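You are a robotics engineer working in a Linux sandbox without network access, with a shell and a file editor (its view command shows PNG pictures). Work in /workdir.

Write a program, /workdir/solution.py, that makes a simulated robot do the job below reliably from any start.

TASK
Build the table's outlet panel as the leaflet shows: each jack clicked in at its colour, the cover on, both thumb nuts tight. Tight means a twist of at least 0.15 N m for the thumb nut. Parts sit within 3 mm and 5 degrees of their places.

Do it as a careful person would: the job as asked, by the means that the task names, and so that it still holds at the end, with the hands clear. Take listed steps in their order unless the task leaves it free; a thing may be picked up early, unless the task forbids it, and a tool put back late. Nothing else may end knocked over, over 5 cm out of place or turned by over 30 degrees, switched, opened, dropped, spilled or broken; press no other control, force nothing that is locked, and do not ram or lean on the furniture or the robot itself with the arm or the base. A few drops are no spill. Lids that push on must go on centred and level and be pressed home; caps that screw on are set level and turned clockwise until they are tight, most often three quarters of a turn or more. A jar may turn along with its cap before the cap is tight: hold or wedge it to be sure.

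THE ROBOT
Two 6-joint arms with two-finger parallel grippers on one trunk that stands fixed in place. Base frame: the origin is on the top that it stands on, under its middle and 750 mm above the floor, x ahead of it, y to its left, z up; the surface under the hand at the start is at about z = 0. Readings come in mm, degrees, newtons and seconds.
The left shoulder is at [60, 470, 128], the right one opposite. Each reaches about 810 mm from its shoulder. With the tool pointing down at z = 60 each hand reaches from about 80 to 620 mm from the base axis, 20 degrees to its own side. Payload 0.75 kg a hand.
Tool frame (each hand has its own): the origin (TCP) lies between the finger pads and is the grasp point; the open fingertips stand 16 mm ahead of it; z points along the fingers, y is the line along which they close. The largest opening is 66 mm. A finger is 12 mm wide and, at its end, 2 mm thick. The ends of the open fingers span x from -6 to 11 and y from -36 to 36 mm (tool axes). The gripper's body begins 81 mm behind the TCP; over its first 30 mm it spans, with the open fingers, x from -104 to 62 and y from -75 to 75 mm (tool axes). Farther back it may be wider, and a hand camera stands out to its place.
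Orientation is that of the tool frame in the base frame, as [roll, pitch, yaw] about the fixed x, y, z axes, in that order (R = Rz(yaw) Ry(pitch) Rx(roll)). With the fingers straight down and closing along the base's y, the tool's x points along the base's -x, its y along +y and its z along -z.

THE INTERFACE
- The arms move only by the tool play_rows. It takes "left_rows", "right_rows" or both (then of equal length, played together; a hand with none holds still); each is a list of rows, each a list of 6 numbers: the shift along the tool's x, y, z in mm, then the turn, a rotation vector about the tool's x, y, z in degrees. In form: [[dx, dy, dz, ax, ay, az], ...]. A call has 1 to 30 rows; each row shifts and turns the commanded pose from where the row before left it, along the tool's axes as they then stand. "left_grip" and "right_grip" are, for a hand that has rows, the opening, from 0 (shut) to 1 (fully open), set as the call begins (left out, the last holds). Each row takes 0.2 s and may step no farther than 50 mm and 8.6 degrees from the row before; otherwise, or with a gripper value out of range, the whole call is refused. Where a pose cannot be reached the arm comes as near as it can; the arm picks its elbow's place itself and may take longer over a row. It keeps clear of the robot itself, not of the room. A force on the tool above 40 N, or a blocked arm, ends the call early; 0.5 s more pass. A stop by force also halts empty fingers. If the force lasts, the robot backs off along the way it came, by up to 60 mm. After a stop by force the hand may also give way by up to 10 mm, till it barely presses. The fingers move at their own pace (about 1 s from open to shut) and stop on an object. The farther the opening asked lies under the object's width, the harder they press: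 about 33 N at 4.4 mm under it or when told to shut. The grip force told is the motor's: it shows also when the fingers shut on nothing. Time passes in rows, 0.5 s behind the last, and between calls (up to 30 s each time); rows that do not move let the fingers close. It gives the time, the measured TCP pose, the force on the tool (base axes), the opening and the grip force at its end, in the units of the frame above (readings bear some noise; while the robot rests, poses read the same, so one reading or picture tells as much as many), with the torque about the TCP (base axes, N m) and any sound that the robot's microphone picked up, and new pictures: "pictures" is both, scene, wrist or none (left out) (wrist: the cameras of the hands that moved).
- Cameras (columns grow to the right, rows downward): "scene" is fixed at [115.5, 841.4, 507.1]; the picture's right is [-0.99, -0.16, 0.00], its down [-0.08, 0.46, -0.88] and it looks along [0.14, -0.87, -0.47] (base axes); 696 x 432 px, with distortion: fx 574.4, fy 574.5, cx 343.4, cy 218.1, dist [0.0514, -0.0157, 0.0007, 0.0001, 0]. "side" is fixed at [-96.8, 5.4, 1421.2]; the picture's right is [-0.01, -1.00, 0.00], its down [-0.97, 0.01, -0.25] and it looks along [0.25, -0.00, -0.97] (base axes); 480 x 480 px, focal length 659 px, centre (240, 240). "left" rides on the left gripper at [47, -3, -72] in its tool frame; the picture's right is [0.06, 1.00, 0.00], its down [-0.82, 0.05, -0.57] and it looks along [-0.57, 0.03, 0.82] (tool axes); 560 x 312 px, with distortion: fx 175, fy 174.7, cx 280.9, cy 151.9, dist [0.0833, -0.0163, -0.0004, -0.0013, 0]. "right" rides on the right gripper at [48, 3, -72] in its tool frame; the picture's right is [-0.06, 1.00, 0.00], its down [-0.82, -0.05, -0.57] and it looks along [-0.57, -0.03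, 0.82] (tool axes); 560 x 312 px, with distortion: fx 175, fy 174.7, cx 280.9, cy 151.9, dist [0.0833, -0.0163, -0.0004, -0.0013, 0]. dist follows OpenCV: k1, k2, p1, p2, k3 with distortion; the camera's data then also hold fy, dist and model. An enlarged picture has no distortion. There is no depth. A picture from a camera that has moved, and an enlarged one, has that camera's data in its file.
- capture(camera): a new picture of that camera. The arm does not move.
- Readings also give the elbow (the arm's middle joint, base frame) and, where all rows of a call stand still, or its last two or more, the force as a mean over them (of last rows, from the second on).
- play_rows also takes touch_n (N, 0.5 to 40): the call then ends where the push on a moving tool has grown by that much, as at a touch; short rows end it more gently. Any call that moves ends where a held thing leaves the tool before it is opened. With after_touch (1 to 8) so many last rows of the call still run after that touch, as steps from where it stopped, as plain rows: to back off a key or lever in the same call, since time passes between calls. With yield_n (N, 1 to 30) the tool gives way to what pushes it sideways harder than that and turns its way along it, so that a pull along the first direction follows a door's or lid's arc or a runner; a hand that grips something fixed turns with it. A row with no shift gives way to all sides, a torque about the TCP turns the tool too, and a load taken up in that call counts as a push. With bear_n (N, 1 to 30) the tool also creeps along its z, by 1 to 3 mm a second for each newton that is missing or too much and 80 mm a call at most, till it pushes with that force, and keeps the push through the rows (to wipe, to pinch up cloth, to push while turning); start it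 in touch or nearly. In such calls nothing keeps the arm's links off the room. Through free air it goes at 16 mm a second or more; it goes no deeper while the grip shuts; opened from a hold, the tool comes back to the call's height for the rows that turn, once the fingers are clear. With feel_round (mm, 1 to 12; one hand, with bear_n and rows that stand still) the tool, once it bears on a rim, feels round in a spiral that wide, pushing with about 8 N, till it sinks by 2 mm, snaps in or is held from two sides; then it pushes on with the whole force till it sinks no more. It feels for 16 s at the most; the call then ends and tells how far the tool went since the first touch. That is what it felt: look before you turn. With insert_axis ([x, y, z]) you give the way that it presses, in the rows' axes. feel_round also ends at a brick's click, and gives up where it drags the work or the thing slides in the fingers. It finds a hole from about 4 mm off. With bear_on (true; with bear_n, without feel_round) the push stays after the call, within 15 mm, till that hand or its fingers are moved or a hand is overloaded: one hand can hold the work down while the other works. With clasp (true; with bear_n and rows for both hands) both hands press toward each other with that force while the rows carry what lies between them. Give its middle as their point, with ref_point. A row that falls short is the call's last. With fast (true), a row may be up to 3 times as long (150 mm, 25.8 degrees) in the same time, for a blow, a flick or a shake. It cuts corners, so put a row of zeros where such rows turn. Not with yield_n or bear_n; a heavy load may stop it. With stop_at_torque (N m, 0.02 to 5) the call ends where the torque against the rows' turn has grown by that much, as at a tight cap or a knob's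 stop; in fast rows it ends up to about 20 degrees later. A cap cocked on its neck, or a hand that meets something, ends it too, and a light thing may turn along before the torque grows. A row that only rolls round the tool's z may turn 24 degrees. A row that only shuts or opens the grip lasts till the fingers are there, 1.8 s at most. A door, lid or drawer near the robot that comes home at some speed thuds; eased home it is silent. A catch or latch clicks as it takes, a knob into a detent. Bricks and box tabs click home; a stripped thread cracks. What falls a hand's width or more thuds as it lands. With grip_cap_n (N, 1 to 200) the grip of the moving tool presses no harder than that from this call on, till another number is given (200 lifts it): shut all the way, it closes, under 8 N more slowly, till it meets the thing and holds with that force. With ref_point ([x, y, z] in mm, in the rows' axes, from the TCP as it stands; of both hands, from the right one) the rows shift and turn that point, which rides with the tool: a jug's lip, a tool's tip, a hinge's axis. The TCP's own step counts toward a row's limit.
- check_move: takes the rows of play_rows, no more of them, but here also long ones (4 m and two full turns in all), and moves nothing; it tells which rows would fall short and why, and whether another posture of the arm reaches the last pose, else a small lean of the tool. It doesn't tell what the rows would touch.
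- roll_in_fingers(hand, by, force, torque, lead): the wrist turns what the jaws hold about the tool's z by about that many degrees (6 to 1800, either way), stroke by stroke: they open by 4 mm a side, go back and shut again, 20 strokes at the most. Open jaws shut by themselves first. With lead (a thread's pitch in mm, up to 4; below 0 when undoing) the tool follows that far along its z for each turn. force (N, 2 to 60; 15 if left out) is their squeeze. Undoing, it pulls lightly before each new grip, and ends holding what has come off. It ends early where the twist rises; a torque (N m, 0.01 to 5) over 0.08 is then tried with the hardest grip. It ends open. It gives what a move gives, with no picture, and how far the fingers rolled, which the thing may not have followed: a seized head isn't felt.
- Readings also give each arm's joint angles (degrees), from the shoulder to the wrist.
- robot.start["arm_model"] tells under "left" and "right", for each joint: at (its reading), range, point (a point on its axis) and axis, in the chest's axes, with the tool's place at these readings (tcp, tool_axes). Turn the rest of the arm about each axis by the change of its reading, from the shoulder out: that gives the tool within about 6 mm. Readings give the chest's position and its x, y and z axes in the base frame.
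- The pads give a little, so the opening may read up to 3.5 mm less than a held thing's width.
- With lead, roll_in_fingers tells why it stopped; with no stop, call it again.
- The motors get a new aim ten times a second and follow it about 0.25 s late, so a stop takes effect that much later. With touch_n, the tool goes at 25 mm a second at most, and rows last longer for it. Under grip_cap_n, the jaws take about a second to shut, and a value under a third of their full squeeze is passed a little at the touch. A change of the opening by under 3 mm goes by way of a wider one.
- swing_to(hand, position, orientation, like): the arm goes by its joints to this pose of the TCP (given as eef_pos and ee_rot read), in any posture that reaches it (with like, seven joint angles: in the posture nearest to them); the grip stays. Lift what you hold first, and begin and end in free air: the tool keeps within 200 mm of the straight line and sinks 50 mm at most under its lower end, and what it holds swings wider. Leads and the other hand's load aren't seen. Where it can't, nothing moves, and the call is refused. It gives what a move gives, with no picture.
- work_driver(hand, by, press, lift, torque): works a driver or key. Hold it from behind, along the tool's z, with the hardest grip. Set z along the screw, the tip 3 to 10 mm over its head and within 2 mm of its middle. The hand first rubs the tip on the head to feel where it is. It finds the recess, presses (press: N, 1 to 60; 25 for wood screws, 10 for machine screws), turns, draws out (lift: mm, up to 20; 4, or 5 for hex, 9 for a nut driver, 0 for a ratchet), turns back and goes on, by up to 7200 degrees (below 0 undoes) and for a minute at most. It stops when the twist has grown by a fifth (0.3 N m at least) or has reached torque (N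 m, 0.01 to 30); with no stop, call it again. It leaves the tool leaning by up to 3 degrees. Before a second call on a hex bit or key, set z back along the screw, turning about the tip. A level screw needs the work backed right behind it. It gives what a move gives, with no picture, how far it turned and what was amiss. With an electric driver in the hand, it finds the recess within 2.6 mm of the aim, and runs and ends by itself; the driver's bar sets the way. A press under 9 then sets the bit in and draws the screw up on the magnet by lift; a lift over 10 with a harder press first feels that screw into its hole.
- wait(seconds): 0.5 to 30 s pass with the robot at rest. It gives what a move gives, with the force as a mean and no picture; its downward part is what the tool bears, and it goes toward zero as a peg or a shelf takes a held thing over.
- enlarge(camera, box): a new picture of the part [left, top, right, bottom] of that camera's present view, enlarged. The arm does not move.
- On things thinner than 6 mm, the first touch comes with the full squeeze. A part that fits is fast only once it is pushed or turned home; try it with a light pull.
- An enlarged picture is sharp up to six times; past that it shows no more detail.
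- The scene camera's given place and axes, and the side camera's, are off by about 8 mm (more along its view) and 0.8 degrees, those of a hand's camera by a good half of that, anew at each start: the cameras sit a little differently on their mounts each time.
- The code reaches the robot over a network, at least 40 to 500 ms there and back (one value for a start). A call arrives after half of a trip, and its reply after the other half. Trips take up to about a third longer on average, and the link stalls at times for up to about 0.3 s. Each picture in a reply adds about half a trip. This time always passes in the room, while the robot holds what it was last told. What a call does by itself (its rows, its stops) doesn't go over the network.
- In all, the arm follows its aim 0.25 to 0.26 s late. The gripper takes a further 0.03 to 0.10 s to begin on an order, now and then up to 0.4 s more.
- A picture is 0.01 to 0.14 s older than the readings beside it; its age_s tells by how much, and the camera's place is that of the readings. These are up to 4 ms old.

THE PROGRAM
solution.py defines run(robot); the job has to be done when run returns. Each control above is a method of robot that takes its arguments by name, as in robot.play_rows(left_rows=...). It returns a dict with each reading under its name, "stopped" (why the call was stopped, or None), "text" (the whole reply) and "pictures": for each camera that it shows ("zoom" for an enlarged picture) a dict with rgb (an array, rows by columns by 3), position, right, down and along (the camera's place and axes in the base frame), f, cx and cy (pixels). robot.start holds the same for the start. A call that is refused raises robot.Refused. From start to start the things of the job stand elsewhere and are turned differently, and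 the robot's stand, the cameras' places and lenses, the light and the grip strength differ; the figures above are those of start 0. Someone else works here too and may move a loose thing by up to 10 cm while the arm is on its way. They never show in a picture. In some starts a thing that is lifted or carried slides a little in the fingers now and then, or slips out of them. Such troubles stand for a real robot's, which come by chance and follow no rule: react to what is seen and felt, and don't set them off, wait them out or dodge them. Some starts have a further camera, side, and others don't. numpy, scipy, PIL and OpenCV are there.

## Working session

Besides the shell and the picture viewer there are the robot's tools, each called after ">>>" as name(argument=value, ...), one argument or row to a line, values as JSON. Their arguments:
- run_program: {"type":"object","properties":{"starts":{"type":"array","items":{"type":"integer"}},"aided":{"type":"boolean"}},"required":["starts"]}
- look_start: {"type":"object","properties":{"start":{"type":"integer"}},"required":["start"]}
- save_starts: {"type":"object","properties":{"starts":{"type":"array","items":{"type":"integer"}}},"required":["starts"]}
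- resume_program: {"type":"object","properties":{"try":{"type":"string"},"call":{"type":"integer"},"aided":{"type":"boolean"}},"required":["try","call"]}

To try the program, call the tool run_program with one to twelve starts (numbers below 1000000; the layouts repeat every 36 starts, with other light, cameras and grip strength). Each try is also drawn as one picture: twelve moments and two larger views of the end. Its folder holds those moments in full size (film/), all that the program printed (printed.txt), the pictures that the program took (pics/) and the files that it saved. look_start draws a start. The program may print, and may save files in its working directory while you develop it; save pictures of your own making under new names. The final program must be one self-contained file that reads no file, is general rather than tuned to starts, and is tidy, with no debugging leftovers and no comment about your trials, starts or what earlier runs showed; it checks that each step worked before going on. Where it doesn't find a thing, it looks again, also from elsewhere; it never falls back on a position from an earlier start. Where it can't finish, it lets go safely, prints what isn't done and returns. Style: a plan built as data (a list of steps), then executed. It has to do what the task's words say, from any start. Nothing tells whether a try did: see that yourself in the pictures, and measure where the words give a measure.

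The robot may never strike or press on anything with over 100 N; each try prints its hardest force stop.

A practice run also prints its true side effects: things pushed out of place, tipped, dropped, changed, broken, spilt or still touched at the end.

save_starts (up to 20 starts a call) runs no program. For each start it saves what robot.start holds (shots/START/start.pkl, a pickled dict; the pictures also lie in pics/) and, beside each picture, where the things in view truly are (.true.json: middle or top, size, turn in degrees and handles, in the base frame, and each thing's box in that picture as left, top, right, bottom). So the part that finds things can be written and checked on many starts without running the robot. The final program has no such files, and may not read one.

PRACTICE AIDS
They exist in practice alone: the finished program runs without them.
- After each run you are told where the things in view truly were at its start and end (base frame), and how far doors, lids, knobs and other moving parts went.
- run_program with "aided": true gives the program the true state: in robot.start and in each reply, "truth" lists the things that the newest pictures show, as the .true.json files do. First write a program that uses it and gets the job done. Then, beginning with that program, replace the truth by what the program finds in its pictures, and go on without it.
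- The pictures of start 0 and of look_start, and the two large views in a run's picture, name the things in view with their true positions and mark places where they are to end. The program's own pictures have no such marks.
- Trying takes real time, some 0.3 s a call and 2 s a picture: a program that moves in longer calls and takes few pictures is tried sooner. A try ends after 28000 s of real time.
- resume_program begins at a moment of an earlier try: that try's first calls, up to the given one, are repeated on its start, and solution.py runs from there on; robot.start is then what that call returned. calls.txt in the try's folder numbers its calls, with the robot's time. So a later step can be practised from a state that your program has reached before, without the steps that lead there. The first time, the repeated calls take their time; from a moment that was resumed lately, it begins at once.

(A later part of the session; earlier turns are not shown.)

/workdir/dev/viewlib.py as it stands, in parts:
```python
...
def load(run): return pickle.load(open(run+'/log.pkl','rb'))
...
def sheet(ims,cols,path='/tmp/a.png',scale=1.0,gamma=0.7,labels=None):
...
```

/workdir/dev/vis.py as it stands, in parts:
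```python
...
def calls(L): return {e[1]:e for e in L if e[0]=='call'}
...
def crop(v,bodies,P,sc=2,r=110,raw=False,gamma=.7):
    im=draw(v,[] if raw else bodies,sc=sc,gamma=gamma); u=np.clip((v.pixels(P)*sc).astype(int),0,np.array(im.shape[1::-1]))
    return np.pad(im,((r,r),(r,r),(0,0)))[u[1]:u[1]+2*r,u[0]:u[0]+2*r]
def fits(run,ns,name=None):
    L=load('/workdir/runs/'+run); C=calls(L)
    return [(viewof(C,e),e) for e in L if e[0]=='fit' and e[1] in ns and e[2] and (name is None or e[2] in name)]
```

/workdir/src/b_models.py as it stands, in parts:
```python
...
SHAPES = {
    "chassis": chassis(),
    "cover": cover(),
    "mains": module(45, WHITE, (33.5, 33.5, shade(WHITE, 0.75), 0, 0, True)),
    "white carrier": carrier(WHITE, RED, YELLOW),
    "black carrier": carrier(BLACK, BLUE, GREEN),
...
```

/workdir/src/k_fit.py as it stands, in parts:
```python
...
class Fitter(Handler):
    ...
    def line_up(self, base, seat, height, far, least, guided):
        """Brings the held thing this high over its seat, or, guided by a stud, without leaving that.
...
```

View /workdir/runs/020_start0/film.png

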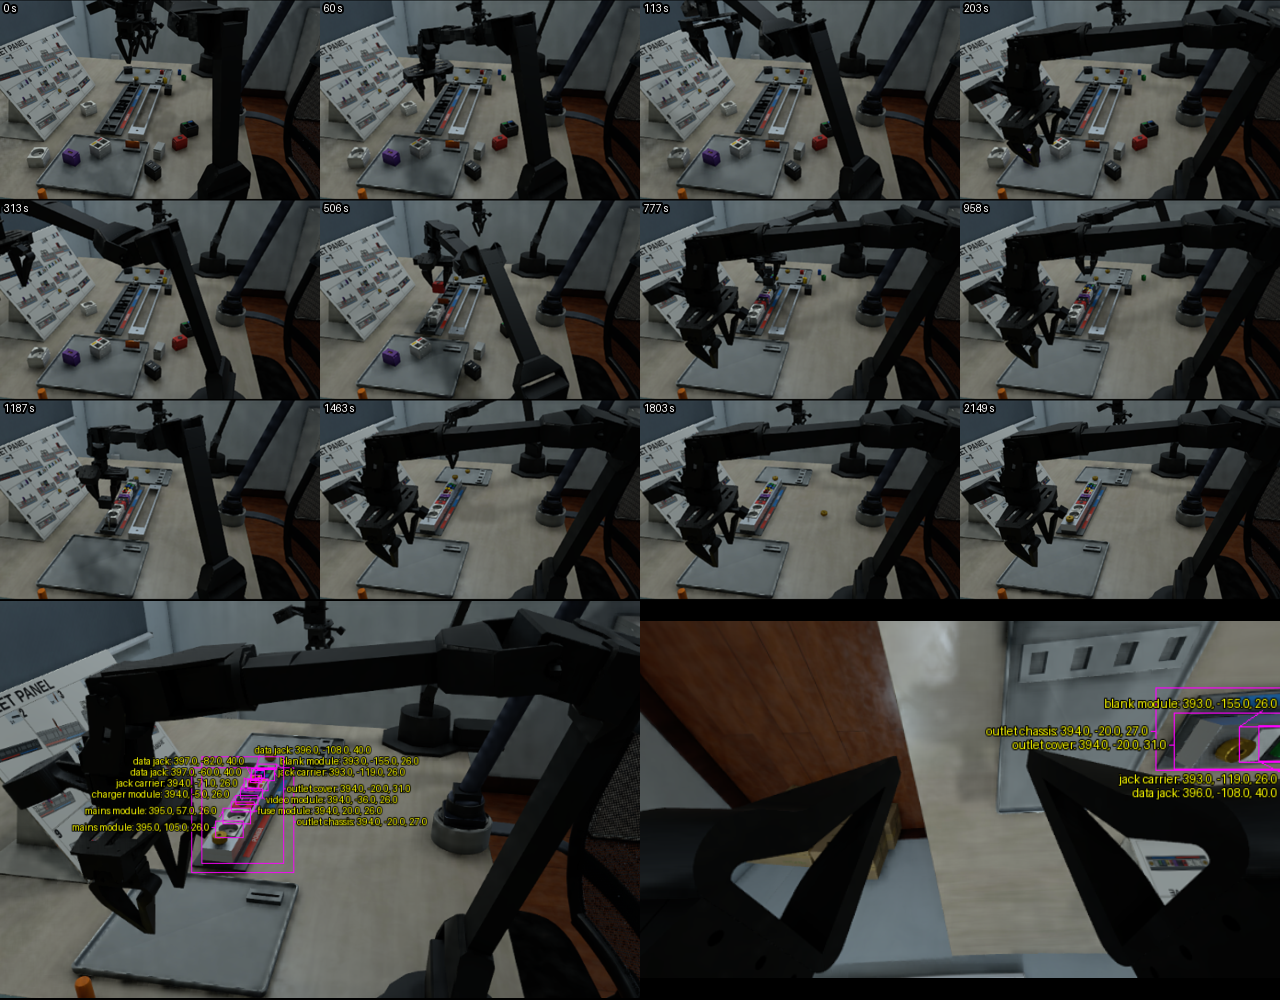

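```bash
cd /workdir; ls runs/020_start0 runs/020_start0/film; cat runs/020_start0/printed.txt | tail -20 | cut -c1-600; for s in 0 1 2 3 4 5; do echo == $s; grep -E "THREAD|TROUBLE|FAIL|PRESS" runs/020_start$s/notes.txt | cut -c1-120; grep -c "down" runs/020_start$s/notes.txt; done
```

```text
runs/020_start0:
calls.txt
film
film.png
log.pkl
notes.txt
pics
printed.txt
solution.py
state_0.pkl
state_1.pkl
state_10.pkl
state_11.pkl
state_12.pkl
state_13.pkl
state_14.pkl
state_15.pkl
state_16.pkl
state_17.pkl
state_2.pkl
state_3.pkl
state_4.pkl
state_5.pkl
state_6.pkl
state_7.pkl
state_8.pkl
state_9.pkl
state_cal.pkl

runs/020_start0/film:
00_0s.png
01_60s.png
02_113s.png
03_203s.png
04_313s.png
05_506s.png
06_777s.png
07_958s.png
08_1187s.png
09_1463s.png
10_1803s.png
11_2149s.png
t 2149.2 2353 328
== 0
528 838 PRESS
565 896 PRESS
867 1370 THREAD 2.9 0.1 7.2
884 1408 THREAD 2.0 0.2 7.2
901 1447 THREAD 1.3 8.4 7.2
1099 1865 THREAD 0.4 7.5 7.0
27
== 1
508 812 PRESS
721 1163 THREAD 0.5 8.5 5.9
910 1534 THREAD 1.5 8.6 7.0
22
== 2
256 383 TROUBLE the barrier is not in its seat
300 452 TROUBLE the barrier is not in its seat
592 895 TROUBLE the video does not go in
788 1230 PRESS
1149 1789 THREAD 1.9 8.9 7.3
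1162 1814 TROUBLE the nut is not on its stud
1176 1843 TROUBLE the fingers met something beside the nut
1189 1866 TROUBLE the nut is not where it was expected
1203 1893 TROUBLE the fingers met something beside the nut
1223 1929 TROUBLE the fingers met something beside the nut
1237 1954 TROUBLE the fingers met something beside the nut
1251 1976 TROUBLE the fingers met something beside the nut
1251 1976 FAIL Traceback (most recent call last):
31
== 3
770 1563 THREAD 1.3 9.4 7.2
957 2009 THREAD 0.5 3.7 7.0
19
== 4
159 323 TROUBLE the barrier is not in its seat
753 1529 THREAD 1.7 8.9 7.7
955 2027 THREAD 0.1 7.8 7.2
23
== 5
261 374 TROUBLE the barrier does not go in
612 927 TROUBLE the black carrier does not go in
667 1006 TROUBLE the black carrier does not go in
1007 1528 THREAD 0.4 8.1 7.2
1200 1901 THREAD 0.1 7.5 7.2
42
```

```bash
cd /workdir; cat dev/vis.py dev/viewlib.py | cut -c1-220; awk '$1>=225 && $1<=345' runs/020_start2/notes.txt | grep -vE "reloc|over|  wide|  hold" | cut -c1-130
```

```text
import glob
note=lambda *a:None
for f in sorted(glob.glob('/workdir/src/[a-y]_*.py')): exec(compile(open(f).read().replace('self.count = len(members)','self.count = len(members); self.dbg=(keep,mean,normal)'),f,'exec'))
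from viewlib import *
np.set_printoptions(suppress=True,linewidth=200,precision=2)
def campose(p): return pose(p['position'],Rotation.from_matrix(np.c_[p['right'],p['down'],p['along']]).as_matrix())
def undist(p):
    if 'dist' not in p: return p
    K=np.array([[p['f'],0,p['cx']-.5],[0,p['fy'],p['cy']-.5],[0,0,1]]); K2=K.copy(); K2[1,1]=p['f']
    q=dict(p); q['rgb']=cv2.undistort(p['rgb'],K,np.array(p['dist']),None,K2); return q
def draw(view,bodies,sc=2,img=None,col=(0,255,0),gamma=0.7):
    if img is None: img=cv2.resize((255*(view.rgb/255.)**gamma).astype(np.uint8),None,fx=sc,fy=sc,interpolation=cv2.INTER_CUBIC)
    for k,(sh,T) in enumerate(bodies):
        e=Edges(view,sh,T,bodies[:k]+bodies[k+1:],1)
        if not e.count: continue
        s,t=e.peaks()
        for uv,n,ss,tt in zip(e.uv,e.normal,s,t):
            d=np.array([n[1],-n[0]])*2.5
            a,b=[tuple(np.round(((uv+x*d+.5)*sc-.5)*16).astype(int)) for x in(-1,1)]
            cv2.line(img,a,b,col if tt>.4 and abs(ss)<1.1 else (255,0,255),1,cv2.LINE_AA,4)
    return img
def bundle(make,p0,items,fixed=(),iters=4,sig=1.0,verbose=True):
    """items: list of [view,T,others]; make(dict)->Shape"""
    p=dict(p0); names=[k for k in p if k not in fixed]; n=len(names)
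    for it in range(iters):
        sh=make(p); alt=[make({**p,k:p[k]+1e-4}) for k in names]
        H=np.eye(n)/sig**2; g=np.array([(p0[k]-p[k])/sig**2 for k in names]); back=[]; rs=[]
        for item in items:
            v,T,oth=item[:3]
            e=Edges(v,sh,T,oth,2 if it<2 else 1)
            if e.count<8: back.append(None); continue
            keep,mean,normal=e.dbg; eye=apply(inv(T),v.camera[:3,3])
            b=v.pixels(apply(T,next(sh.edges(eye))[keep]))
            Jp=[]
            for a in alt:
                pa=next(a.edges(eye))
                Jp.append(mean(((v.pixels(apply(T,pa[keep]))-b)*normal).sum(1))/1e-4)
            Jp=np.array(Jp).T; s,t=e.peaks(); w=e.weight*t/(1+(s/(1.5 if it<2 else 1))**2)**2*4
            A=e.jacobian.T@(e.jacobian*w[:,None])+np.eye(6)*(item[3] if len(item)>3 else 1e-2); B=e.jacobian.T@(Jp*w[:,None]); a=e.jacobian.T@(w*s)
            H+=Jp.T@(Jp*w[:,None])-B.T@np.linalg.solve(A,B); g+=Jp.T@(w*s)-B.T@np.linalg.solve(A,a); back.append((A,B,a)); rs.append(np.sqrt((w*s*s).sum()/w.sum()))
        d=np.linalg.solve(H,g)
        for k,x in zip(names,d): p[k]+=x
        for item,b in zip(items,back):
            if b: item[1]=item[1]@step(np.linalg.solve(b[0],b[2]-b[1]@d))
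    sd=np.sqrt(np.diag(np.linalg.inv(H)))
    if verbose: print('rms %.2f'%np.mean(rs),' '.join('%s=%.2f(%.2f)'%(k,p[k],s) for k,s in zip(names,sd)))
    return p
def darkmask(v,top=110):
    dark=cv2.GaussianBlur(v.rgb.max(2),(0,0),2)<32; dark[:top]=0
    dark=cv2.dilate(cv2.morphologyEx(dark.astype(np.uint8),cv2.MORPH_OPEN,np.ones((9,9))),np.ones((7,7))); v.free[dark>0]=0
    v.free[cv2.dilate((v.rgb.max(2)==0).astype(np.uint8),np.ones((5,5)))>0]=0
def calls(L): return {e[1]:e for e in L if e[0]=='call'}
def zoomof(C,n):
    while 'zoom' not in (C[n][4].get('pictures') or {}): n-=1
    return C[n][4]['pictures']['zoom']
import json
NAMES={'outlet chassis':'chassis','outlet cover':'cover','barrier':'barrier','end block':'end block','mains module':'mains','fuse module':'fuse','charger module':'charger','video module':'video','blank module':'blank'}
def truth(s):
    import re
    th={}
    for f in sorted(glob.glob(f'/workdir/shots/{s%36}/pics/*.true.json'),key=lambda f:'side' not in f):
        for t in json.load(open(f))['things']: th.setdefault((t['name'],tuple(t['centre'])),t)
    out=[]; car=['white carrier','black carrier']; jk=['red jack','yellow jack','blue jack']
    for t in th.values():
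        n=NAMES.get(t['name']) or (car.pop(0) if 'carrier' in t['name'] else jk.pop(0))
        out.append((n,flat(*t['centre'][:2],t['foot_top_z'][0],t['yaw']),t['tilt']))
    return out
def survey(run):
    L=load(run); C=calls(L); out=[]
    for e in L:
        if e[0]=='view' and e[1]=='survey':
            out.append((View(zoomof(C,e[2]),e[6],[(fingers(e[5]),e[7])]),e[3],e[4]))
    return L,out
def viewof(C,e): return View(zoomof(C,e[1]),e[3],[(fingers(o),T) for o,T in e[8]])
def crop(v,bodies,P,sc=2,r=110,raw=False,gamma=.7):
    im=draw(v,[] if raw else bodies,sc=sc,gamma=gamma); u=np.clip((v.pixels(P)*sc).astype(int),0,np.array(im.shape[1::-1]))
    return np.pad(im,((r,r),(r,r),(0,0)))[u[1]:u[1]+2*r,u[0]:u[0]+2*r]
def fits(run,ns,name=None):
    L=load('/workdir/runs/'+run); C=calls(L)
    return [(viewof(C,e),e) for e in L if e[0]=='fit' and e[1] in ns and e[2] and (name is None or e[2] in name)]
import pickle, glob, numpy as np, cv2
from PIL import Image
def lastrun(k=-1): return sorted(glob.glob('/workdir/runs/*'))[k]
def load(run): return pickle.load(open(run+'/log.pkl','rb'))
def pics(L):
    out=[]
    for e in L:
        for c,p in (e['reply'].get('pictures') or {}).items(): out.append((e['tag'],c,p,e))
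    return out
def sheet(ims,cols,path='/tmp/a.png',scale=1.0,gamma=0.7,labels=None):
    ims=[cv2.resize(np.ascontiguousarray(i),None,fx=scale,fy=scale,interpolation=cv2.INTER_CUBIC if scale>1 else cv2.INTER_AREA) for i in ims]
    h=max(i.shape[0] for i in ims); w=max(i.shape[1] for i in ims)
    rows=(len(ims)+cols-1)//cols
    W=np.zeros((rows*h,cols*w,3),np.uint8)
    for k,i in enumerate(ims):
        i=(255*(i/255.)**gamma).astype(np.uint8)
        if labels: cv2.putText(i,str(labels[k]),(4,14),0,0.45,(255,255,0),1)
        W[(k//cols)*h:(k//cols)*h+i.shape[0],(k%cols)*w:(k%cols)*w+i.shape[1]]=i
    Image.fromarray(W).save(path)
237 357 shut 2.9 4.0 [ 1.  -0.2  1.5  0.3 -0.1  0. ]
244 365   chassis 0.93 [-0.  -0.1  0.3  0.   0.1  0.1]
246 369   chassis 0.92 [ 0.3  0.1  0.6  0.   0.  -0. ]
246 369   miss [-0.8  0.6 17.4  0.   0.1  0.3]
248 372   chassis 0.91 [-0.2 -0.1  0.3 -0.   0.1 -0. ]
248 372   miss [-1.3  0.8 17.8 -0.  -0.  -0.5]
250 375   chassis 0.92 [ 0.2  0.   0.4  0.1  0.  -0.1]
250 375   miss [ 0.5 -0.6 17.1  0.3 -0.2  0.1]
252 379 down barrier [0. 0.] [ 0.5  1.  -0.1 -0.   0.6  0. ] [0.9, -3.2, 4.9] True
256 383   chassis 0.93 [-0.2 -0.   0.2  0.2  0.1 -0. ]
256 383 SEATED barrier [ 2.2  0.5 -0.7  0.  -0.1  0.5]
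256 383 TROUBLE the barrier is not in its seat
263 395 panel 0.92 [-0.5  0.3 -0.3 -0.2 -0.   0.1]
265 399 ROUTE barrier right -5 4.0 9 True [389.4 -27.5]
281 426 shut 3.0 4.0 [ 0.2  1.9  0.1 -0.1 -0.1  0.2]
286 431   chassis 0.93 [ 1.9 -1.2  0.6  0.2 -0.  -0.1]
288 435   chassis 0.95 [-0.  -0.1  0.7  0.2  0.  -0. ]
288 435   miss [-0.8 -1.  17.8 -0.1  0.1 -0. ]
290 438   chassis 0.94 [ 0.1 -0.1  0.1  0.3 -0.   0. ]
290 438   miss [ 1.1  1.1 17.9  0.1  0.2  0. ]
292 442   chassis 0.95 [ 0.1  0.2  0.6  0.2 -0.1 -0. ]
292 442   miss [-1.1 -1.4 17.1  0.   0.   0. ]
294 445   chassis 0.94 [-0.1 -0.1  0.5  0.3 -0.   0. ]
294 445   miss [ 0.2  0.6 15.9  0.   0.1  0. ]
296 448 down barrier [0. 0.] [ 0.3 -0.4  1.7 -0.1 -0.2 -0.3] [0.8, -1.6, 9.8] True
300 452   chassis 0.92 [-0.   0.4  0.1  0.1 -0.  -0.1]
300 452 SEATED barrier [-1.8 -1.2  0.6 -0.1  2.3 -0.1]
300 452 TROUBLE the barrier is not in its seat
307 461 panel 0.88 [-0.3  0.4 -0.4 -0.  -0.  -0.1]
309 465 ROUTE barrier right -5 4.0 2 True [388.9 -29. ]
318 478 shut 2.7 4.0 [-0.  -2.3  1.7  0.4  0.3  0.2]
323 484   chassis 0.94 [ 0.3 -0.7  0.5  0.3  0.   0.2]
325 487   chassis 0.94 [ 0.1  0.3  0.5  0.4 -0.   0. ]
325 487   miss [-0.5  0.9 16.   0.  -0.1  0. ]
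327 490   chassis 0.94 [ 0.  -0.3  0.5  0.4 -0.  -0. ]
327 490   miss [-0.7  0.8 16.7  0.1  0.1 -0. ]
329 493 down barrier [0. 0.] [ 0.4 -0.4  1.2 -0.  -0.   0.1] [1.8, 1.9, 9.8] True
333 497   chassis 0.89 [ 0.1  0.3  0.1  0.1 -0.1  0. ]
333 497 SEATED barrier [-1.1 -0.9  0.8 -0.1  1.1  0.2]
333 497 state 0
333 497 ROUTE mains left 0 42.0 2 True [378.7  94.5]
343 514 shut 40.9 42.0 [ 0.6 -0.1 -0.2  0.  -0.2 -0.3]
```

```bash
cd /workdir; awk '$1>=1135 && $1<=1205' runs/020_start2/notes.txt | cut -c1-130
```

```text
1135 1758   wide 0.86 0.86 [ 0. -0. -0. -0.  0.  0.]
1135 1758   hold 0.86 [ 0. -0.  0.  0.  0.  0.]
1135 1758   chassis 0.71 [ 1.2 -0.6  1.1  0.4  0.1 -0. ]
1137 1762   hold 0.87 [ 0. -0. -0. -0. -0.  0.]
1137 1762   chassis 0.69 [ 0.1  0.2  1.   0.4 -0.1  0. ]
1137 1762   miss [ 1.1  1.6 10.3 -0.1 -0.1  0.3]
1139 1766   hold 0.85 [-0. -0.  0. -0. -0.  0.]
1139 1766   chassis 0.71 [-0.2 -0.   1.3  0.4  0.  -0. ]
1139 1766   miss [ 0.6 -1.1 10.6 -0.2 -0.2  0.3]
1141 1769   hold 0.86 [-0. -0.  0. -0. -0.  0.]
1141 1769   chassis 0.71 [ 0.2 -0.1  1.3  0.4 -0.   0. ]
1141 1769   miss [-1.3  1.   9.8  0.3  0.2 -0.4]
1143 1773   hold 0.88 [-0.   0.  -0.1 -0.  -0.  -0. ]
1143 1773   chassis 0.70 [-0.2  0.2  1.6  0.4  0.   0. ]
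1143 1773   miss [ 1.  -1.1  9.2 -0.  -0.1 -0.1]
1144 1776 down nut [0. 0.] [ 1.5  0.8  4.   0.6 -0.2  0.1] [2.6, 0.4, 14.3] True
1147 1786 twist 154.6 [-2.5  0.6  5.6] [-3.0, -2.0, 5.6] 4.0 
1149 1789 THREAD 1.9 8.9 7.3
1158 1806   chassis 0.69 [ 0.6 -2.6  1.   0.5 -0.1 -0.7]
1160 1810   chassis 0.64 [-0.4  0.4  1.2  0.3  0.  -0.1]
1162 1814   chassis 0.64 [ 0.4  0.3  1.2  0.4  0.1 -0. ]
1162 1814 regrip 2 [ 0.4 -0.2  0.1] 0.36 5.6
1162 1814 TROUBLE the nut is not on its stud
1169 1827 panel 0.87 [-1.2  0.5 -0.   0.6 -0.3 -0. ]
1171 1833 reloc nut 0.69 [-1.5  1.1  0.6  0.   0.  -0. ]
1171 1833 ROUTE nut right 0 24.1 3 True [ 397.4 -198. ]
1173 1838 reloc nut 0.79 [-0.4 -0.2  0.7  0.   0.1 -0. ]
1175 1840 reloc nut 0.58 [ 0.1 -0.1 -0.7  0.   0.   0. ]
1175 1840 over [ 0.3  1.  -2.8 -0.1 -0.1 -0.1]
1176 1843 level 45.7 49.9 [0.6, 0.1, 5.3]
1176 1843 TROUBLE the fingers met something beside the nut
1183 1851 panel 0.87 [-0.3  0.2  1.3  0.8 -0.2 -0. ]
1185 1859 reloc nut 0.70 [ 0.4  0.3  0.2  0.   0.  -0. ]
1185 1859 ROUTE nut right 0 24.1 0 True [ 397.5 -197.7]
1187 1863 reloc nut 0.65 [-0.4  0.4  0.9  0.   0.  -0. ]
1189 1866 reloc nut 0.45 [-0.2  0.1 -0.2 -0.1  0.   0. ]
1189 1866 TROUBLE the nut is not where it was expected
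1196 1876 panel 0.88 [ 0.1 -0.2  1.3  0.7 -0.2  0.1]
1198 1883 reloc nut 0.70 [ 0.3 -0.6  0.   0.   0.  -0. ]
1198 1883 ROUTE nut right 0 24.1 -7 True [ 397.5 -197.8]
1200 1888 reloc nut 0.66 [ 0.5  0.8 -0.3 -0.   0.  -0. ]
1202 1891 reloc nut 0.58 [-0.   0.  -0.1  0.1 -0.1  0. ]
1202 1891 over [ 0.8 -0.6 -0.4  0.3 -0.   0.1]
1203 1893 level 47.5 50.7 [1.8, 0.0, 4.2]
1203 1893 TROUBLE the fingers met something beside the nut
```

```bash
cd /workdir/dev; cat > t60.py <<'E'
from vis import *
ims=[];lab=[]
for run,ns in(('020_start2',[1162,1171,1175,1189]),):
  for v,e in fits(run,ns,['nut']):
    T=e[5][0]; ims+= [crop(v,[(SHAPES['nut'],T)],T[:3,3],sc=2,r=130,raw=True),crop(v,[(SHAPES['nut'],T)],T[:3,3],sc=2,r=130)]; lab+=[e[1],'%.2f'%e[5][1]]
sheet(ims,4,gamma=1,labels=lab)
E
python3 t60.py; cd ..; for s in 0 1 3 4 5; do echo $s $(grep regrip runs/020_start$s/notes.txt | awk '{print $(NF-1)"/"$NF}'); done
```

```text
0 0.77/7.0 0.83/6.7 0.88/6.0 0.84/5.2 0.91/4.4 0.87/3.4 0.86/2.7 0.85/2.0 0.82/5.1 0.85/4.1 0.88/3.0 0.86/2.0 0.88/0.9 0.89/0.0 0.88/0.1 0.84/-0.0
1 0.91/5.4 0.92/4.7 0.84/3.6 0.81/2.8 0.82/1.8 0.82/0.9 0.85/-0.0 0.86/-0.0 0.88/5.5 0.97/4.6 0.92/3.7 0.95/2.9 0.96/2.1 0.96/1.3 0.95/0.4 0.94/0.3
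3 0.73/6.0 0.76/5.3 0.73/4.2 0.70/3.1 0.88/2.8 0.81/2.2 0.79/1.4 0.81/1.0 0.93/5.6 0.92/4.8 0.89/3.8 0.89/3.0 0.89/2.1 0.91/1.2 0.89/0.5 0.89/0.4
4 0.66/4.7 0.70/4.1 0.57/3.1 0.87/3.9 0.95/3.3 0.91/2.5 0.89/1.7 0.88/1.4 0.98/5.5 0.96/4.7 0.94/3.9 0.97/3.1 0.93/2.4 0.97/1.6 0.93/0.8 0.89/0.4
5 0.80/7.5 0.84/7.0 0.81/6.3 0.83/5.4 0.85/4.5 0.82/3.7 0.80/2.8 0.85/2.5 0.76/6.1 0.87/5.2 0.78/4.1 0.82/3.2 0.76/2.1 0.82/1.2 0.92/0.8 0.80/0.3
```

View /tmp/a.png

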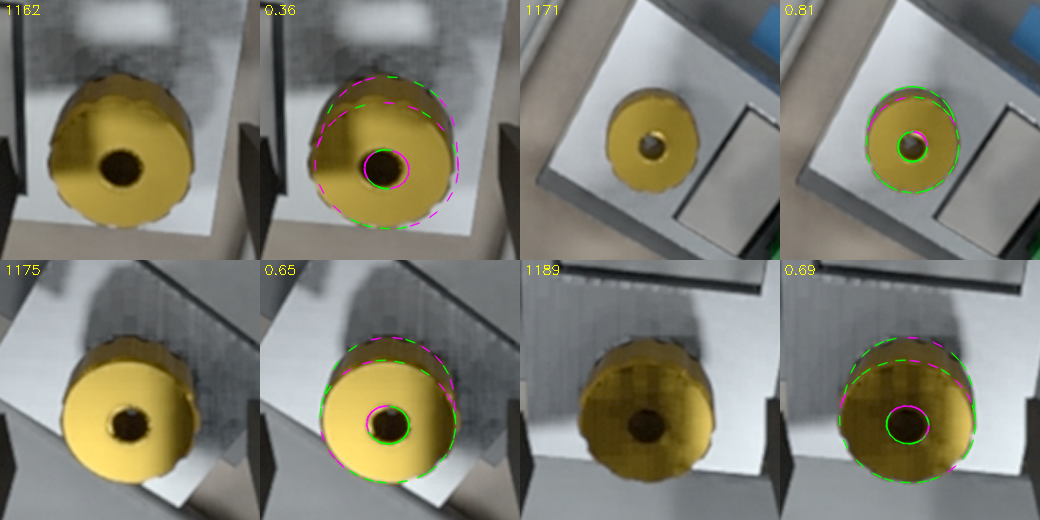

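```bash
cd /workdir; for s in 0 5 4; do echo == $s;  grep -E "twist|THREAD" runs/020_start$s/notes.txt | cut -c1-125 | sed 's/the twist against.*//' ; done
```

```text
== 0
865 1367 twist 154.9 [-2.8 -0.3  4.2] [-0.5, -0.5, 5.1] 6.0 
867 1370 THREAD 2.9 0.1 7.2
882 1406 twist 154.6 [-2.7 -0.3  3.6] [-1.7, -1.0, 7.3] -5.0 
884 1408 THREAD 2.0 0.2 7.2
899 1444 twist 154.6 [-1.5 -0.1  1.8] [-1.1, -0.3, 4.5] -4.0 
901 1447 THREAD 1.3 8.4 7.2
919 1488 twist 154.5 [-1.5  0.   3. ] [1.6, 1.7, 0.8] -5.0 
937 1529 twist 154.7 [-0.6 -0.3  3.7] [3.9, 5.1, 6.4] 6.0 
953 1565 twist 155.1 [-0.4 -0.2  5. ] [-0.1, 0.1, 2.5] 0.0 
969 1602 twist 154.5 [-0.3 -0.3  4. ] [2.6, 2.2, 6.2] 5.0 
989 1647 twist 154.5 [ 0.  -0.3  3.4] [-1.2, -1.8, 2.3] 1.0 
1005 1683 twist 154.8 [-0.4  0.1  3.9] [-1.1, -1.4, 1.5] 1.0 
1020 1716 twist 41.9 [ 0.1 -1.   4.4] [-2.6, -1.6, -1.8] -12.0 stopped in row 29 (right hand): the torque grew by the amoun
1036 1748 twist -104.1 [4.1 4.9 4.9] [-2.9, -1.6, -1.6] -30.0 stopped in row 8 (right hand): the torque grew by the amount
1097 1862 twist 154.9 [-0.   1.1  7.6] [-1.3, 1.4, 7.5] 2.0 
1099 1865 THREAD 0.4 7.5 7.0
1119 1908 twist 154.9 [-0.1  0.4  4. ] [-1.6, 2.1, 1.6] 7.0 
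1139 1950 twist 154.9 [-0.1 -0.4  2.3] [-5.1, 3.2, 1.3] -2.0 
1153 1983 twist 154.7 [0.7 1.1 4.2] [2.4, -3.1, 4.5] -4.0 
1167 2015 twist 154.4 [0.8 1.1 3.3] [-2.5, 2.5, 1.4] 2.0 
1183 2051 twist 154.7 [-0.5 -2.5  2.1] [-3.9, 2.8, 5.2] 11.0 
1199 2086 twist 154.3 [0.6 0.3 3.2] [-3.3, 2.9, 0.2] 10.0 
1214 2115 twist -107.6 [1.4 0.2 5. ] [1.9, -2.3, 1.1] -17.0 stopped in row 8 (left hand): the torque grew by the amount 
1230 2138 twist -137.7 [0.4 0.5 3.6] [2.3, -1.7, 0.5] -16.0 stopped in row 4 (left hand): the torque grew by the amount 
== 5
1005 1525 twist 154.3 [-0.2  0.6  9.2] [0.7, 1.7, 13.6] 5.0 
1007 1528 THREAD 0.4 8.1 7.2
1027 1569 twist 154.6 [ 0.4 -0.3  3.6] [1.0, 0.8, 3.2] 0.0 
1041 1605 twist 153.4 [ 2.  -1.5  2.5] [-1.6, -2.4, 3.9] 19.0 
1055 1637 twist 154.6 [-1.1  0.3  4.1] [0.2, -1.0, 4.9] 8.0 
1073 1676 twist 154.7 [ 0.1 -0.5  4.1] [0.1, -0.2, 3.3] 7.0 
1091 1715 twist 154.3 [ 0.4 -0.1  4.7] [0.1, -0.5, 4.5] 6.0 
1105 1747 twist 154.6 [ 1.2 -0.8  3.4] [-2.8, -2.6, 4.1] 7.0 
1118 1772 twist -113.0 [0.3 0.7 4.4] [-1.0, -0.4, -0.1] -26.0 stopped in row 7 (right hand): the torque grew by the amount
1132 1792 twist -141.1 [-0.3  0.8  5. ] [0.0, 0.7, 0.2] -24.0 stopped in row 3 (right hand): the torque grew by the amount
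1198 1898 twist 155.0 [-0.4 -0.9  7.6] [-1.7, 1.0, 8.1] 4.0 
1200 1901 THREAD 0.1 7.5 7.2
1218 1939 twist 155.2 [0.1 0.3 4.3] [2.2, -1.8, 4.7] -2.0 
1236 1976 twist 154.1 [-0.1 -0.1  4.6] [-6.7, 6.2, 1.1] 7.0 
1250 2008 twist 154.9 [-0.3 -0.4  3.9] [2.5, -1.9, 5.9] 4.0 
1264 2039 twist 154.4 [-0.1 -0.7  3.1] [4.4, -4.7, 8.1] 2.0 
1278 2070 twist 154.5 [-0.2  0.4  3.7] [0.1, 0.7, 2.2] -2.0 
1292 2101 twist 154.7 [-0.3  0.4  4.1] [6.3, -5.0, 7.6] 5.0 
1309 2131 twist -125.1 [ 0.3 -0.   4. ] [-1.2, 2.0, -0.3] -23.0 stopped in row 5 (left hand): the torque grew by the amount 
1321 2146 twist -147.2 [-0.1 -0.2  5.3] [1.2, 0.2, 0.0] -28.0 stopped in row 3 (left hand): the torque grew by the amount 
== 4
751 1525 twist 154.5 [-0.9  1.4  6.2] [1.0, 0.2, 10.2] 7.0 
753 1529 THREAD 1.7 8.9 7.7
773 1582 twist 154.6 [-0.9  0.9  3.5] [5.0, 3.0, 0.1] 9.0 
793 1635 twist 154.6 [1.  0.1 3.8] [3.0, 0.6, 7.3] 4.0 
809 1682 twist 154.5 [ 2.5 -4.1  2. ] [-3.2, -2.0, 6.9] 9.0 
825 1725 twist 154.9 [-0.6 -0.   4.8] [4.4, 3.8, 5.2] 3.0 
845 1777 twist 154.4 [-0.3 -0.3  3.8] [5.7, 4.4, 7.9] 4.0 
861 1820 twist 154.7 [-0.2 -0.4  3.4] [1.9, 0.1, -0.2] 2.0 
874 1854 twist -112.6 [1.  1.7 2.6] [-0.3, 0.4, 0.5] -10.0 stopped in row 7 (right hand): the torque grew by the amount
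890 1886 twist -143.2 [0.  0.1 4.4] [-0.7, 0.7, 0.0] -11.0 stopped in row 3 (right hand): the torque grew by the amount
953 2024 twist 154.8 [0.1 0.2 8.4] [0.0, 0.0, 11.3] 11.0 
955 2027 THREAD 0.1 7.8 7.2
973 2074 twist 154.5 [0.8 2.5 3.4] [4.8, -3.8, 3.5] 10.0 
987 2111 twist 154.9 [-0.7 -0.5  3.2] [3.1, -3.5, 9.5] 3.0 
1005 2157 twist 154.4 [-0.   0.1  4.3] [0.7, -0.3, 2.0] 5.0 
1019 2194 twist 154.4 [0.4 0.9 4. ] [-1.8, 3.0, 2.3] 6.0 
1039 2244 twist 154.8 [0.1 0.5 3.5] [-0.3, 0.5, 1.7] 7.0 
1053 2282 twist 154.1 [-0.2  0.1  5.5] [1.0, -1.1, 4.9] 17.0 
1066 2311 twist -133.1 [0.9 0.2 5.3] [-1.5, 2.1, -2.1] -24.0 stopped in row 4 (left hand): the torque grew by the amount 
1080 2336 twist -151.4 [-0.6  0.5  5.8] [0.9, -0.6, -0.2] -18.0 stopped in row 3 (left hand): the torque grew by the amount 
```

```bash
cd /workdir/dev; cat > t61.py <<'E'
from vis import *
L=load('/workdir/runs/020_start5'); C=calls(L)
for n in (1117,1118,1119,1120,1121,1131,1132,1133,1134,1308,1309,1310,1311,1320,1321,1322,1323):
    _,_,name,k,r=C[n]; h='right' if n<1200 else 'left'
    rows=np.array(k.get(h+'_rows',[[0]*6]))
    print(n,name,len(rows),rows.sum(0)[5].round(1),k.get(h+'_grip'),r[h+'_joint angles'][6],r[h+'_ft_torque'],r[h+'_force'],r[h+'_opening'],round(r['time_s'],1))
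print(C[1118][4]['text'])
E
python3 t61.py
```

```text
1117 play_rows 1 0.0 None -154.7 [-0.02, 0.17, -0.02] [1.4, 0.0, 5.6] 23.6 1768.9
1118 play_rows 30 216.2 None -112.9 [0.11, 0.03, -0.26] [-1.0, -0.4, -0.1] 23.3 1772.2
1119 play_rows 1 0.1 None -113.4 [-0.25, -0.01, -0.13] [-2.1, -1.8, -0.1] 23.3 1773.0
1120 play_rows 3 0.0 0.47121212121212125 -114.1 [-0.04, 0.15, -0.06] [-1.7, -2.1, -1.1] 31.3 1774.3
1121 play_rows 8 -0.7 None -116.1 [0.18, -0.18, 0.03] [0.5, 0.9, -6.6] 31.3 1776.5
1131 play_rows 1 0.0 None -154.8 [-0.09, 0.14, -0.06] [1.2, 0.7, 6.4] 23.8 1790.5
1132 play_rows 30 216.1 None -141.2 [-0.02, 0.1, -0.24] [0.0, 0.7, 0.2] 22.9 1791.9
1133 play_rows 1 0.2 None -141.6 [-0.15, -0.14, -0.09] [-4.0, -2.1, -2.1] 22.9 1792.6
1134 play_rows 3 0.0 0.47121212121212125 -142.7 [-0.04, -0.08, 0.01] [-3.4, -2.7, -2.6] 31.3 1794.0
1308 play_rows 1 0.0 None 155.3 [0.16, 0.39, -0.06] [3.4, -1.9, 6.1] 24.0 2128.5
1309 play_rows 30 216.8 None 125.1 [-0.14, 0.01, -0.23] [-1.2, 2.0, -0.3] 23.3 2131.1
1310 play_rows 1 0.4 None 125.4 [-0.34, -0.05, -0.1] [-7.6, 5.4, -7.8] 23.3 2131.9
1311 play_rows 3 0.0 0.47121212121212125 126.1 [0.2, 0.28, 0.02] [3.4, -2.9, -0.6] 31.2 2133.2
1320 play_rows 1 0.0 None 155.2 [0.2, 0.08, -0.07] [0.7, -0.8, 7.1] 22.9 2144.9
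1321 play_rows 30 216.4 None 147.2 [0.0, 0.19, -0.28] [1.2, 0.2, 0.0] 22.9 2146.1
1322 play_rows 1 -0.1 None 147.5 [0.15, -0.11, -0.25] [-0.9, 1.2, -0.6] 22.9 2146.9
1323 play_rows 3 0.0 0.47121212121212125 149.0 [0.04, -0.16, -0.02] [-2.4, 1.2, -0.7] 31.5 2148.2
time_s: 1772.2
left_eef_pos: [334.3, 462.7, 189.6]
left_ee_rot: [-175.3, -1.7, -178.5]
left_force: [0.0, 0.5, -0.2]
left_ft_torque: [0.01, 0.01, 0.02]
left_opening: 66.1
left_grasp_force: 0.0
left_joint angles: [-1.9, -14.4, 0.0, 113.0, 4.7, 83.1, -1.0]
left_elbow: [41.0, 472.2, 432.6]
right_eef_pos: [426.4, -193.3, 60.7]
right_ee_rot: [176.0, -3.2, -26.2]
right_force: [-1.0, -0.4, -0.1]
right_ft_torque: [0.11, 0.03, -0.26]
right_opening: 23.3
right_grasp_force: 33.1
right_joint angles: [39.1, 26.7, 0.0, 84.8, -4.9, 70.9, -112.9]
right_elbow: [204.2, -350.8, 367.3]
right joints allow a turn about the tool's z of: [290.0, -60.0]
chest position: [0.1, -0.2, 128.1]
chest axes: [[1.0, 0.0, 0.0], [0.0, 1.0, 0.0], [0.0, 0.0, 1.0]]
stopped in row 7 (right hand): the torque grew by the amount asked; the commanded pose is now the measured one
```

```bash
cd /workdir; df -h /workdir | tail -1; du -sh runs runs/020_start0/log.pkl runs/020_start0/pics; for s in 0 1 2 3 4 5; do echo == $s; grep -E "ROUTE|down" runs/020_start$s/notes.txt | python3 -c "
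import sys,re
out=[]
for l in sys.stdin:
    w=l.split()
    if w[2]=='ROUTE':
        m=re.match(r'(.*) (left|right) (-?\d+) (\S+) (-?\d+) (True|False)',' '.join(w[3:])); out.append('%s:%s%s%s'%(m[1].replace(' ','')[:7],m[2][0],m[3],'' if m[6]=='True' else '(relay)'))
    else: out[-1]+={'True':'+','False':'x','None':'?'}[w[-1]]
print(' '.join(out))"; done; awk '$1>=540 && $1<=615' runs/020_start5/notes.txt | grep -vE "reloc|over" | cut -c1-110 | head -50
```

```text
/dev/vda        252G  5.3G   76G   7% /
3.8G	runs
== 0
barrier:l-20+ mains:l0+ mains:r-35x+ fuse:l0+ charger:l-10+ video:l-20+ blank:l0(relay) blank:r0+ whiteca:l-25x+ blackca:r-15+ redjack:r0+ yellowj:r0+ bluejac:r0+ greenja:r0+ endbloc:r0xxx+ endbloc:r0(relay) endbloc:l0x+ cover:r-10x+ nut:r0+++ nut:r0(relay) nut:l0+
== 1
barrier:l-35xx+ mains:l0+ mains:l0+ fuse:l-10+ charger:l-15+ video:l-25x+ blank:l0(relay) blank:r0+ whiteca:l0(relay) whiteca:r0+ blackca:l0(relay) blackca:r0+ redjack:r0+ yellowj:r0+ bluejac:r0+ greenja:r0+ endbloc:r0+ endbloc:r0(relay) endbloc:l0+ cover:r-10x+ nut:r0+ nut:r0(relay) nut:l0+
== 2
barrier:l-20+ barrier:r-5+ barrier:r-5+ mains:l0+ mains:l0+ fuse:l0+ charger:l-10+ video:l-20xxxxxxxxx video:r-15+ blank:l0(relay) blank:r0+ whiteca:l-25+ blackca:l0(relay) blackca:r0+ redjack:r0+ yellowj:r0+ bluejac:r-5+ greenja:r0+ endbloc:r0+ endbloc:r0(relay) endbloc:l0xxx+ cover:r0+ nut:r0+ nut:r0 nut:r0 nut:r0 nut:r0 nut:r0 nut:r0
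== 3
barrier:l0(relay) barrier:r0+ mains:l0+ mains:l-10+ fuse:r-15+ charger:l-25+ video:l-30+ blank:l0(relay) blank:r0+ whiteca:l-20(relay) whiteca:r0+ blackca:l0(relay) blackca:r0+ redjack:r0+ yellowj:r0+ bluejac:r0+ greenja:r0+ endbloc:r-10+ endbloc:r0(relay) endbloc:l0+ cover:r0x+ nut:r0+ nut:r0(relay) nut:l0+
== 4
barrier:l-35+ barrier:r0+ mains:l0+ mains:l-5+ fuse:l-10+ charger:l-15+ video:l-25+ blank:l0(relay) blank:r0+ whiteca:l-30+ blackca:l0(relay) blackca:r0x+ redjack:r0+ yellowj:r0+ bluejac:r0+ greenja:r0+ endbloc:r0xx+ endbloc:r-25+ cover:r0?+ nut:r0+ nut:r0(relay) nut:l0+
== 5
barrier:l-30xxxxxxxxx barrier:r-20+ mains:l0+ mains:l-5+ fuse:l-10+ charger:l-20+ video:l-25x+ blank:r-35+ whiteca:l0(relay) whiteca:r0+ blackca:l0(relay) blackca:r0xxx??? blackca:r0x??? blackca:r0+ redjack:r-5+ yellowj:r0+ bluejac:r0+ greenja:r0+ endbloc:r0x+ endbloc:r0(relay) endbloc:l0x+ cover:r-15xx+ nut:r0+ nut:r0(relay) nut:l0+
542 827 shut 41.1 42.0 [ 0.1 -0.6  1.3  0.2 -0.1 -0.2]
547 838   wide 0.94 0.92 [ 0.6 -0.2 -0.2 -0.3 -0.2  0.1]
547 838   hold 0.94 [ 0.4  0.  -0.2 -0.3  0.  -0. ]
547 838   chassis 0.81 [-1.7 -0.1 -0.2  0.1 -0.  -0.1]
549 841   hold 0.87 [ 0.5  0.1 -0.3 -0.2  0.4  0.1]
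549 841   chassis 0.88 [ 0.4 -0.  -0.7  0.1 -0.1 -0. ]
549 841   miss [-0.6  0.7 16.1  0.2 -0.5  0.2]
551 844   hold 0.90 [ 0.4  0.  -0.2 -0.2  0.   0. ]
551 844   chassis 0.83 [ 0.  -0.6 -1.9  0.2 -0.1 -0. ]
551 844   miss [-0.8  0.3 18.7  0.   0.6 -0. ]
552 846 down black carrier [0. 0.] [-1.   1.8 12.8  0.7  0.6  0.2] [4.4, 3.7, 15.8] False
559 853   wide 0.93 0.94 [-0.2 -0.1  0.  -0.3  1.2  0.2]
559 853   hold 0.93 [ 0.5 -0.  -0.  -0.3 -1.   0.2]
559 853   chassis 0.75 [-0.8  0.6 -0.4  0.  -0.   0. ]
561 856   hold 0.89 [ 0.6 -0.  -0.1 -0.3 -0.7  0.1]
561 856   chassis 0.88 [ 0.  -0.1 -0.5  0.1 -0.1  0. ]
561 856   miss [ 0.7  0.6 17.1 -0.2 -0.4 -0.2]
563 859   hold 0.82 [ 0.7 -0.  -0.2 -0.4 -0.6  0.2]
563 859   chassis 0.88 [ 0.   0.1 -0.7  0.1 -0.1  0. ]
563 859   miss [-0.1  0.3 16.9 -0.  -0.4 -0.1]
564 861 down black carrier [0. 0.] [-0.7 -0.4 12.  -0.1  0.4  0.1] [1.5, 1.9, 15.4] False
569 867   wide 0.92 0.93 [ 0.2 -0.2 -0.1 -0.3  0.8  0.1]
569 867   hold 0.92 [ 0.6 -0.  -0.1 -0.4 -0.7  0.1]
569 867   chassis 0.76 [-0.1  0.1 -0.3 -0.  -0.  -0. ]
571 870   hold 0.89 [ 0.8  0.  -0.3 -0.2 -0.5  0.2]
571 870   chassis 0.77 [-0.  -0.2 -0.3  0.  -0.1  0.1]
571 870   miss [ 0.  -0.1 17.   0.1  0.   0.1]
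572 872 down black carrier [0.2 0. ] [ 0.1 -0.3 11.2 -0.1  0.3  0.2] [0.6, 1.3, 16.3] False
579 879   wide 0.93 0.93 [ 0.3 -0.2 -0.  -0.3  0.7  0.2]
579 879   hold 0.93 [ 0.6 -0.  -0.  -0.3 -0.6  0.2]
579 879   chassis 0.83 [-3.1 -0.2 -0.5  0.1 -0.  -0. ]
581 882   hold 0.68 [ 0.1 -0.1  0.3 -0.3 -0.6  0.4]
581 882 down black carrier [0.4 0.2] [-2.3  3.6 35.5  1.2  1.2  0.5] [2.0, 0.5, 23.2] None
586 889   wide 0.57 0.92 [-1.1 -0.2  0.2 -0.5  5.5  0.5]
586 889   hold 0.92 [0. 0. 0. 0. 0. 0.]
586 889   chassis 0.76 [-3.1  0.2 -0.8  0.2 -0.  -0. ]
588 892   hold 0.94 [-0.  -0.1  0.1 -0.3  0.   0. ]
588 892   chassis 0.90 [ 0.   0.2 -0.1  0.   0.  -0.1]
588 892   miss [-3.2  2.5 36.7  1.2  1.3  0.6]
590 895   hold 0.93 [-0.  -0.1  0.1 -0.3  0.   0. ]
590 895   chassis 0.87 [ 0.1 -0.3 -0.4  0.1 -0.1  0.1]
590 895   miss [-3.5  1.8 36.9  1.1  1.4  0.7]
592 898   hold 0.93 [-0.  -0.1  0.1 -0.3 -0.1  0. ]
592 898   chassis 0.85 [ 0.  -0.1 -0.2  0.1 -0.   0. ]
592 898   miss [-2.5  1.9 36.8  1.2  1.4  0.6]
594 901   hold 0.92 [-0.  -0.1  0.2 -0.3 -0.1  0. ]
594 901   chassis 0.85 [-0.   0.  -0.3  0.1 -0.  -0. ]
594 901   miss [-2.2  1.8 36.9  1.1  1.3  0.9]
596 904   hold 0.92 [-0.  -0.1  0.2 -0.3 -0.2  0. ]
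596 904   chassis 0.85 [ 0.1 -0.  -0.4  0.1 -0.1  0. ]
```

```bash
cd /workdir
grep -E "down (video|barrier)" runs/020_start2/notes.txt runs/020_start5/notes.txt runs/020_start1/notes.txt| cut -d: -f2 | cut -c1-110
cd dev; cat > t62.py <<'E'
from vis import *
ims=[];lab=[]
for run,ns in(('020_start5',[571,563]),):
  for n in ns:
    F=fits(run,[n]); v=F[0][0]; b=[(SHAPES[e[2]],e[5][0]) for _,e in F]
    P=b[0][1][:3,3]
    ims+=[crop(v,b,P,sc=2,r=230,raw=True,gamma=.55),crop(v,b,P,sc=2,r=230,gamma=.55)]; lab+=[n,'']
sheet(ims,2,gamma=1,labels=lab)
E
python3 t62.py
```

```text
252 379 down barrier [0. 0.] [ 0.5  1.  -0.1 -0.   0.6  0. ] [0.9, -3.2, 4.9] True
296 448 down barrier [0. 0.] [ 0.3 -0.4  1.7 -0.1 -0.2 -0.3] [0.8, -1.6, 9.8] True
329 493 down barrier [0. 0.] [ 0.4 -0.4  1.2 -0.  -0.   0.1] [1.8, 1.9, 9.8] True
469 718 down video [0. 0.] [ 3.7  1.  10.1  0.3 -1.   0.1] [5.8, -7.4, 12.9] False
481 735 down video [0. 0.] [ 2.3  0.6  9.9  0.3 -0.8  0. ] [0.1, -0.5, 8.7] False
489 746 down video [0. 0.] [ 2.2  1.1 10.   0.2 -0.6  0. ] [1.7, -2.0, 10.7] False
505 768 down video [0. 0.] [ 2.1  1.  10.1  0.2 -0.6  0.2] [-0.5, 1.2, 9.1] False
523 794 down video [0. 0.] [-1.2  0.6  8.4 -0.2  0.  -0.1] [3.8, -1.5, 12.9] False
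537 813 down video [0. 0.] [-1.4  0.7  8.6 -0.2  0.2  0.1] [-2.4, 6.4, 9.8] False
551 834 down video [0.2 0. ] [ 2.1  1.1  9.8  0.2 -0.7  0. ] [0.5, -0.3, 8.9] False
573 867 down video [0.2 0. ] [-1.1  0.5  8.1  0.   0.1  0.1] [-2.8, 4.6, 10.7] False
591 893 down video [0.2 0. ] [ 2.9  1.3 10.  -0.1 -0.6  0.1] [4.4, -4.7, 9.5] False
627 955 down video [0. 0.] [-1.4 -0.   0.3  0.1  0.5 -0. ] [2.5, 0.9, 7.9] True
151 226 down barrier [0. 0.] [-0.4 -1.6  8.1 -0.6 -0.2 -0.1] [5.5, -11.8, 11.4] False
165 246 down barrier [0. 0.] [-0.4 -2.3  8.1 -0.4  0.1  0.2] [2.9, -5.3, 7.7] False
183 270 down barrier [0. 0.] [-0.4 -0.1  7.8 -0.3 -0.2  0.1] [2.0, -5.5, 10.3] False
197 288 down barrier [0.2 0.2] [ 0.  -0.6  7.7 -0.7  0.  -0.2] [7.1, -12.1, 10.1] False
207 302 down barrier [0.2 0.6] [-0.3 -0.2  8.1 -0.4  0.2 -0.2] [-1.4, 1.0, 6.5] False
219 317 down barrier [0.2 0.8] [ 0.6 -1.5  8.3 -0.5  0.2  0. ] [3.0, -8.2, 9.1] False
234 338 down barrier [0.2 0.8] [-0.7 -0.6  7.  -1.   0.3 -0.4] [3.3, -7.6, 15.8] False
246 353 down barrier [0.2 0.8] [-0.6 -0.3  7.9 -0.4 -0.1 -0.2] [4.6, -8.4, 11.2] False
260 373 down barrier [0.2 0.8] [-0.4 -0.5  8.9 -0.3  0.3 -0.2] [1.7, -4.9, 9.4] False
296 433 down barrier [0. 0.] [ 0.4 -0.5  0.1 -0.2 -0.1  0. ] [6.0, 10.6, 9.5] True
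421 626 down video [0. 0.] [ 0.2  0.8  9.6  0.3 -0.2 -0.2] [4.7, -3.0, 12.6] False
434 642 down video [ 0.  -0.2] [ 0.   0.7  0.9  0.  -0.3  0. ] [-0.4, 1.2, 8.2] True
145 224 down barrier [0. 0.] [-1.   0.6  9.6 -0.6 -0.1 -0.2] [0.1, -5.2, 10.7] False
157 241 down barrier [0. 0.] [-1.5  0.  10.3 -0.5 -0.2 -0.4] [2.7, -10.1, 11.2] False
174 263 down barrier [0. 0.] [-0.1 -1.5 -0.4 -0.2  0.3  0. ] [1.0, -2.3, 7.8] True
305 492 down video [0. 0.] [ 0.2  0.6  9.7  0.  -0.2 -0.2] [-1.9, 2.0, 11.3] False
322 516 down video [-0.2 -0.2] [ 0.   0.2  0.7  0.1 -0.3 -0.1] [7.6, -5.7, 10.6] True
```

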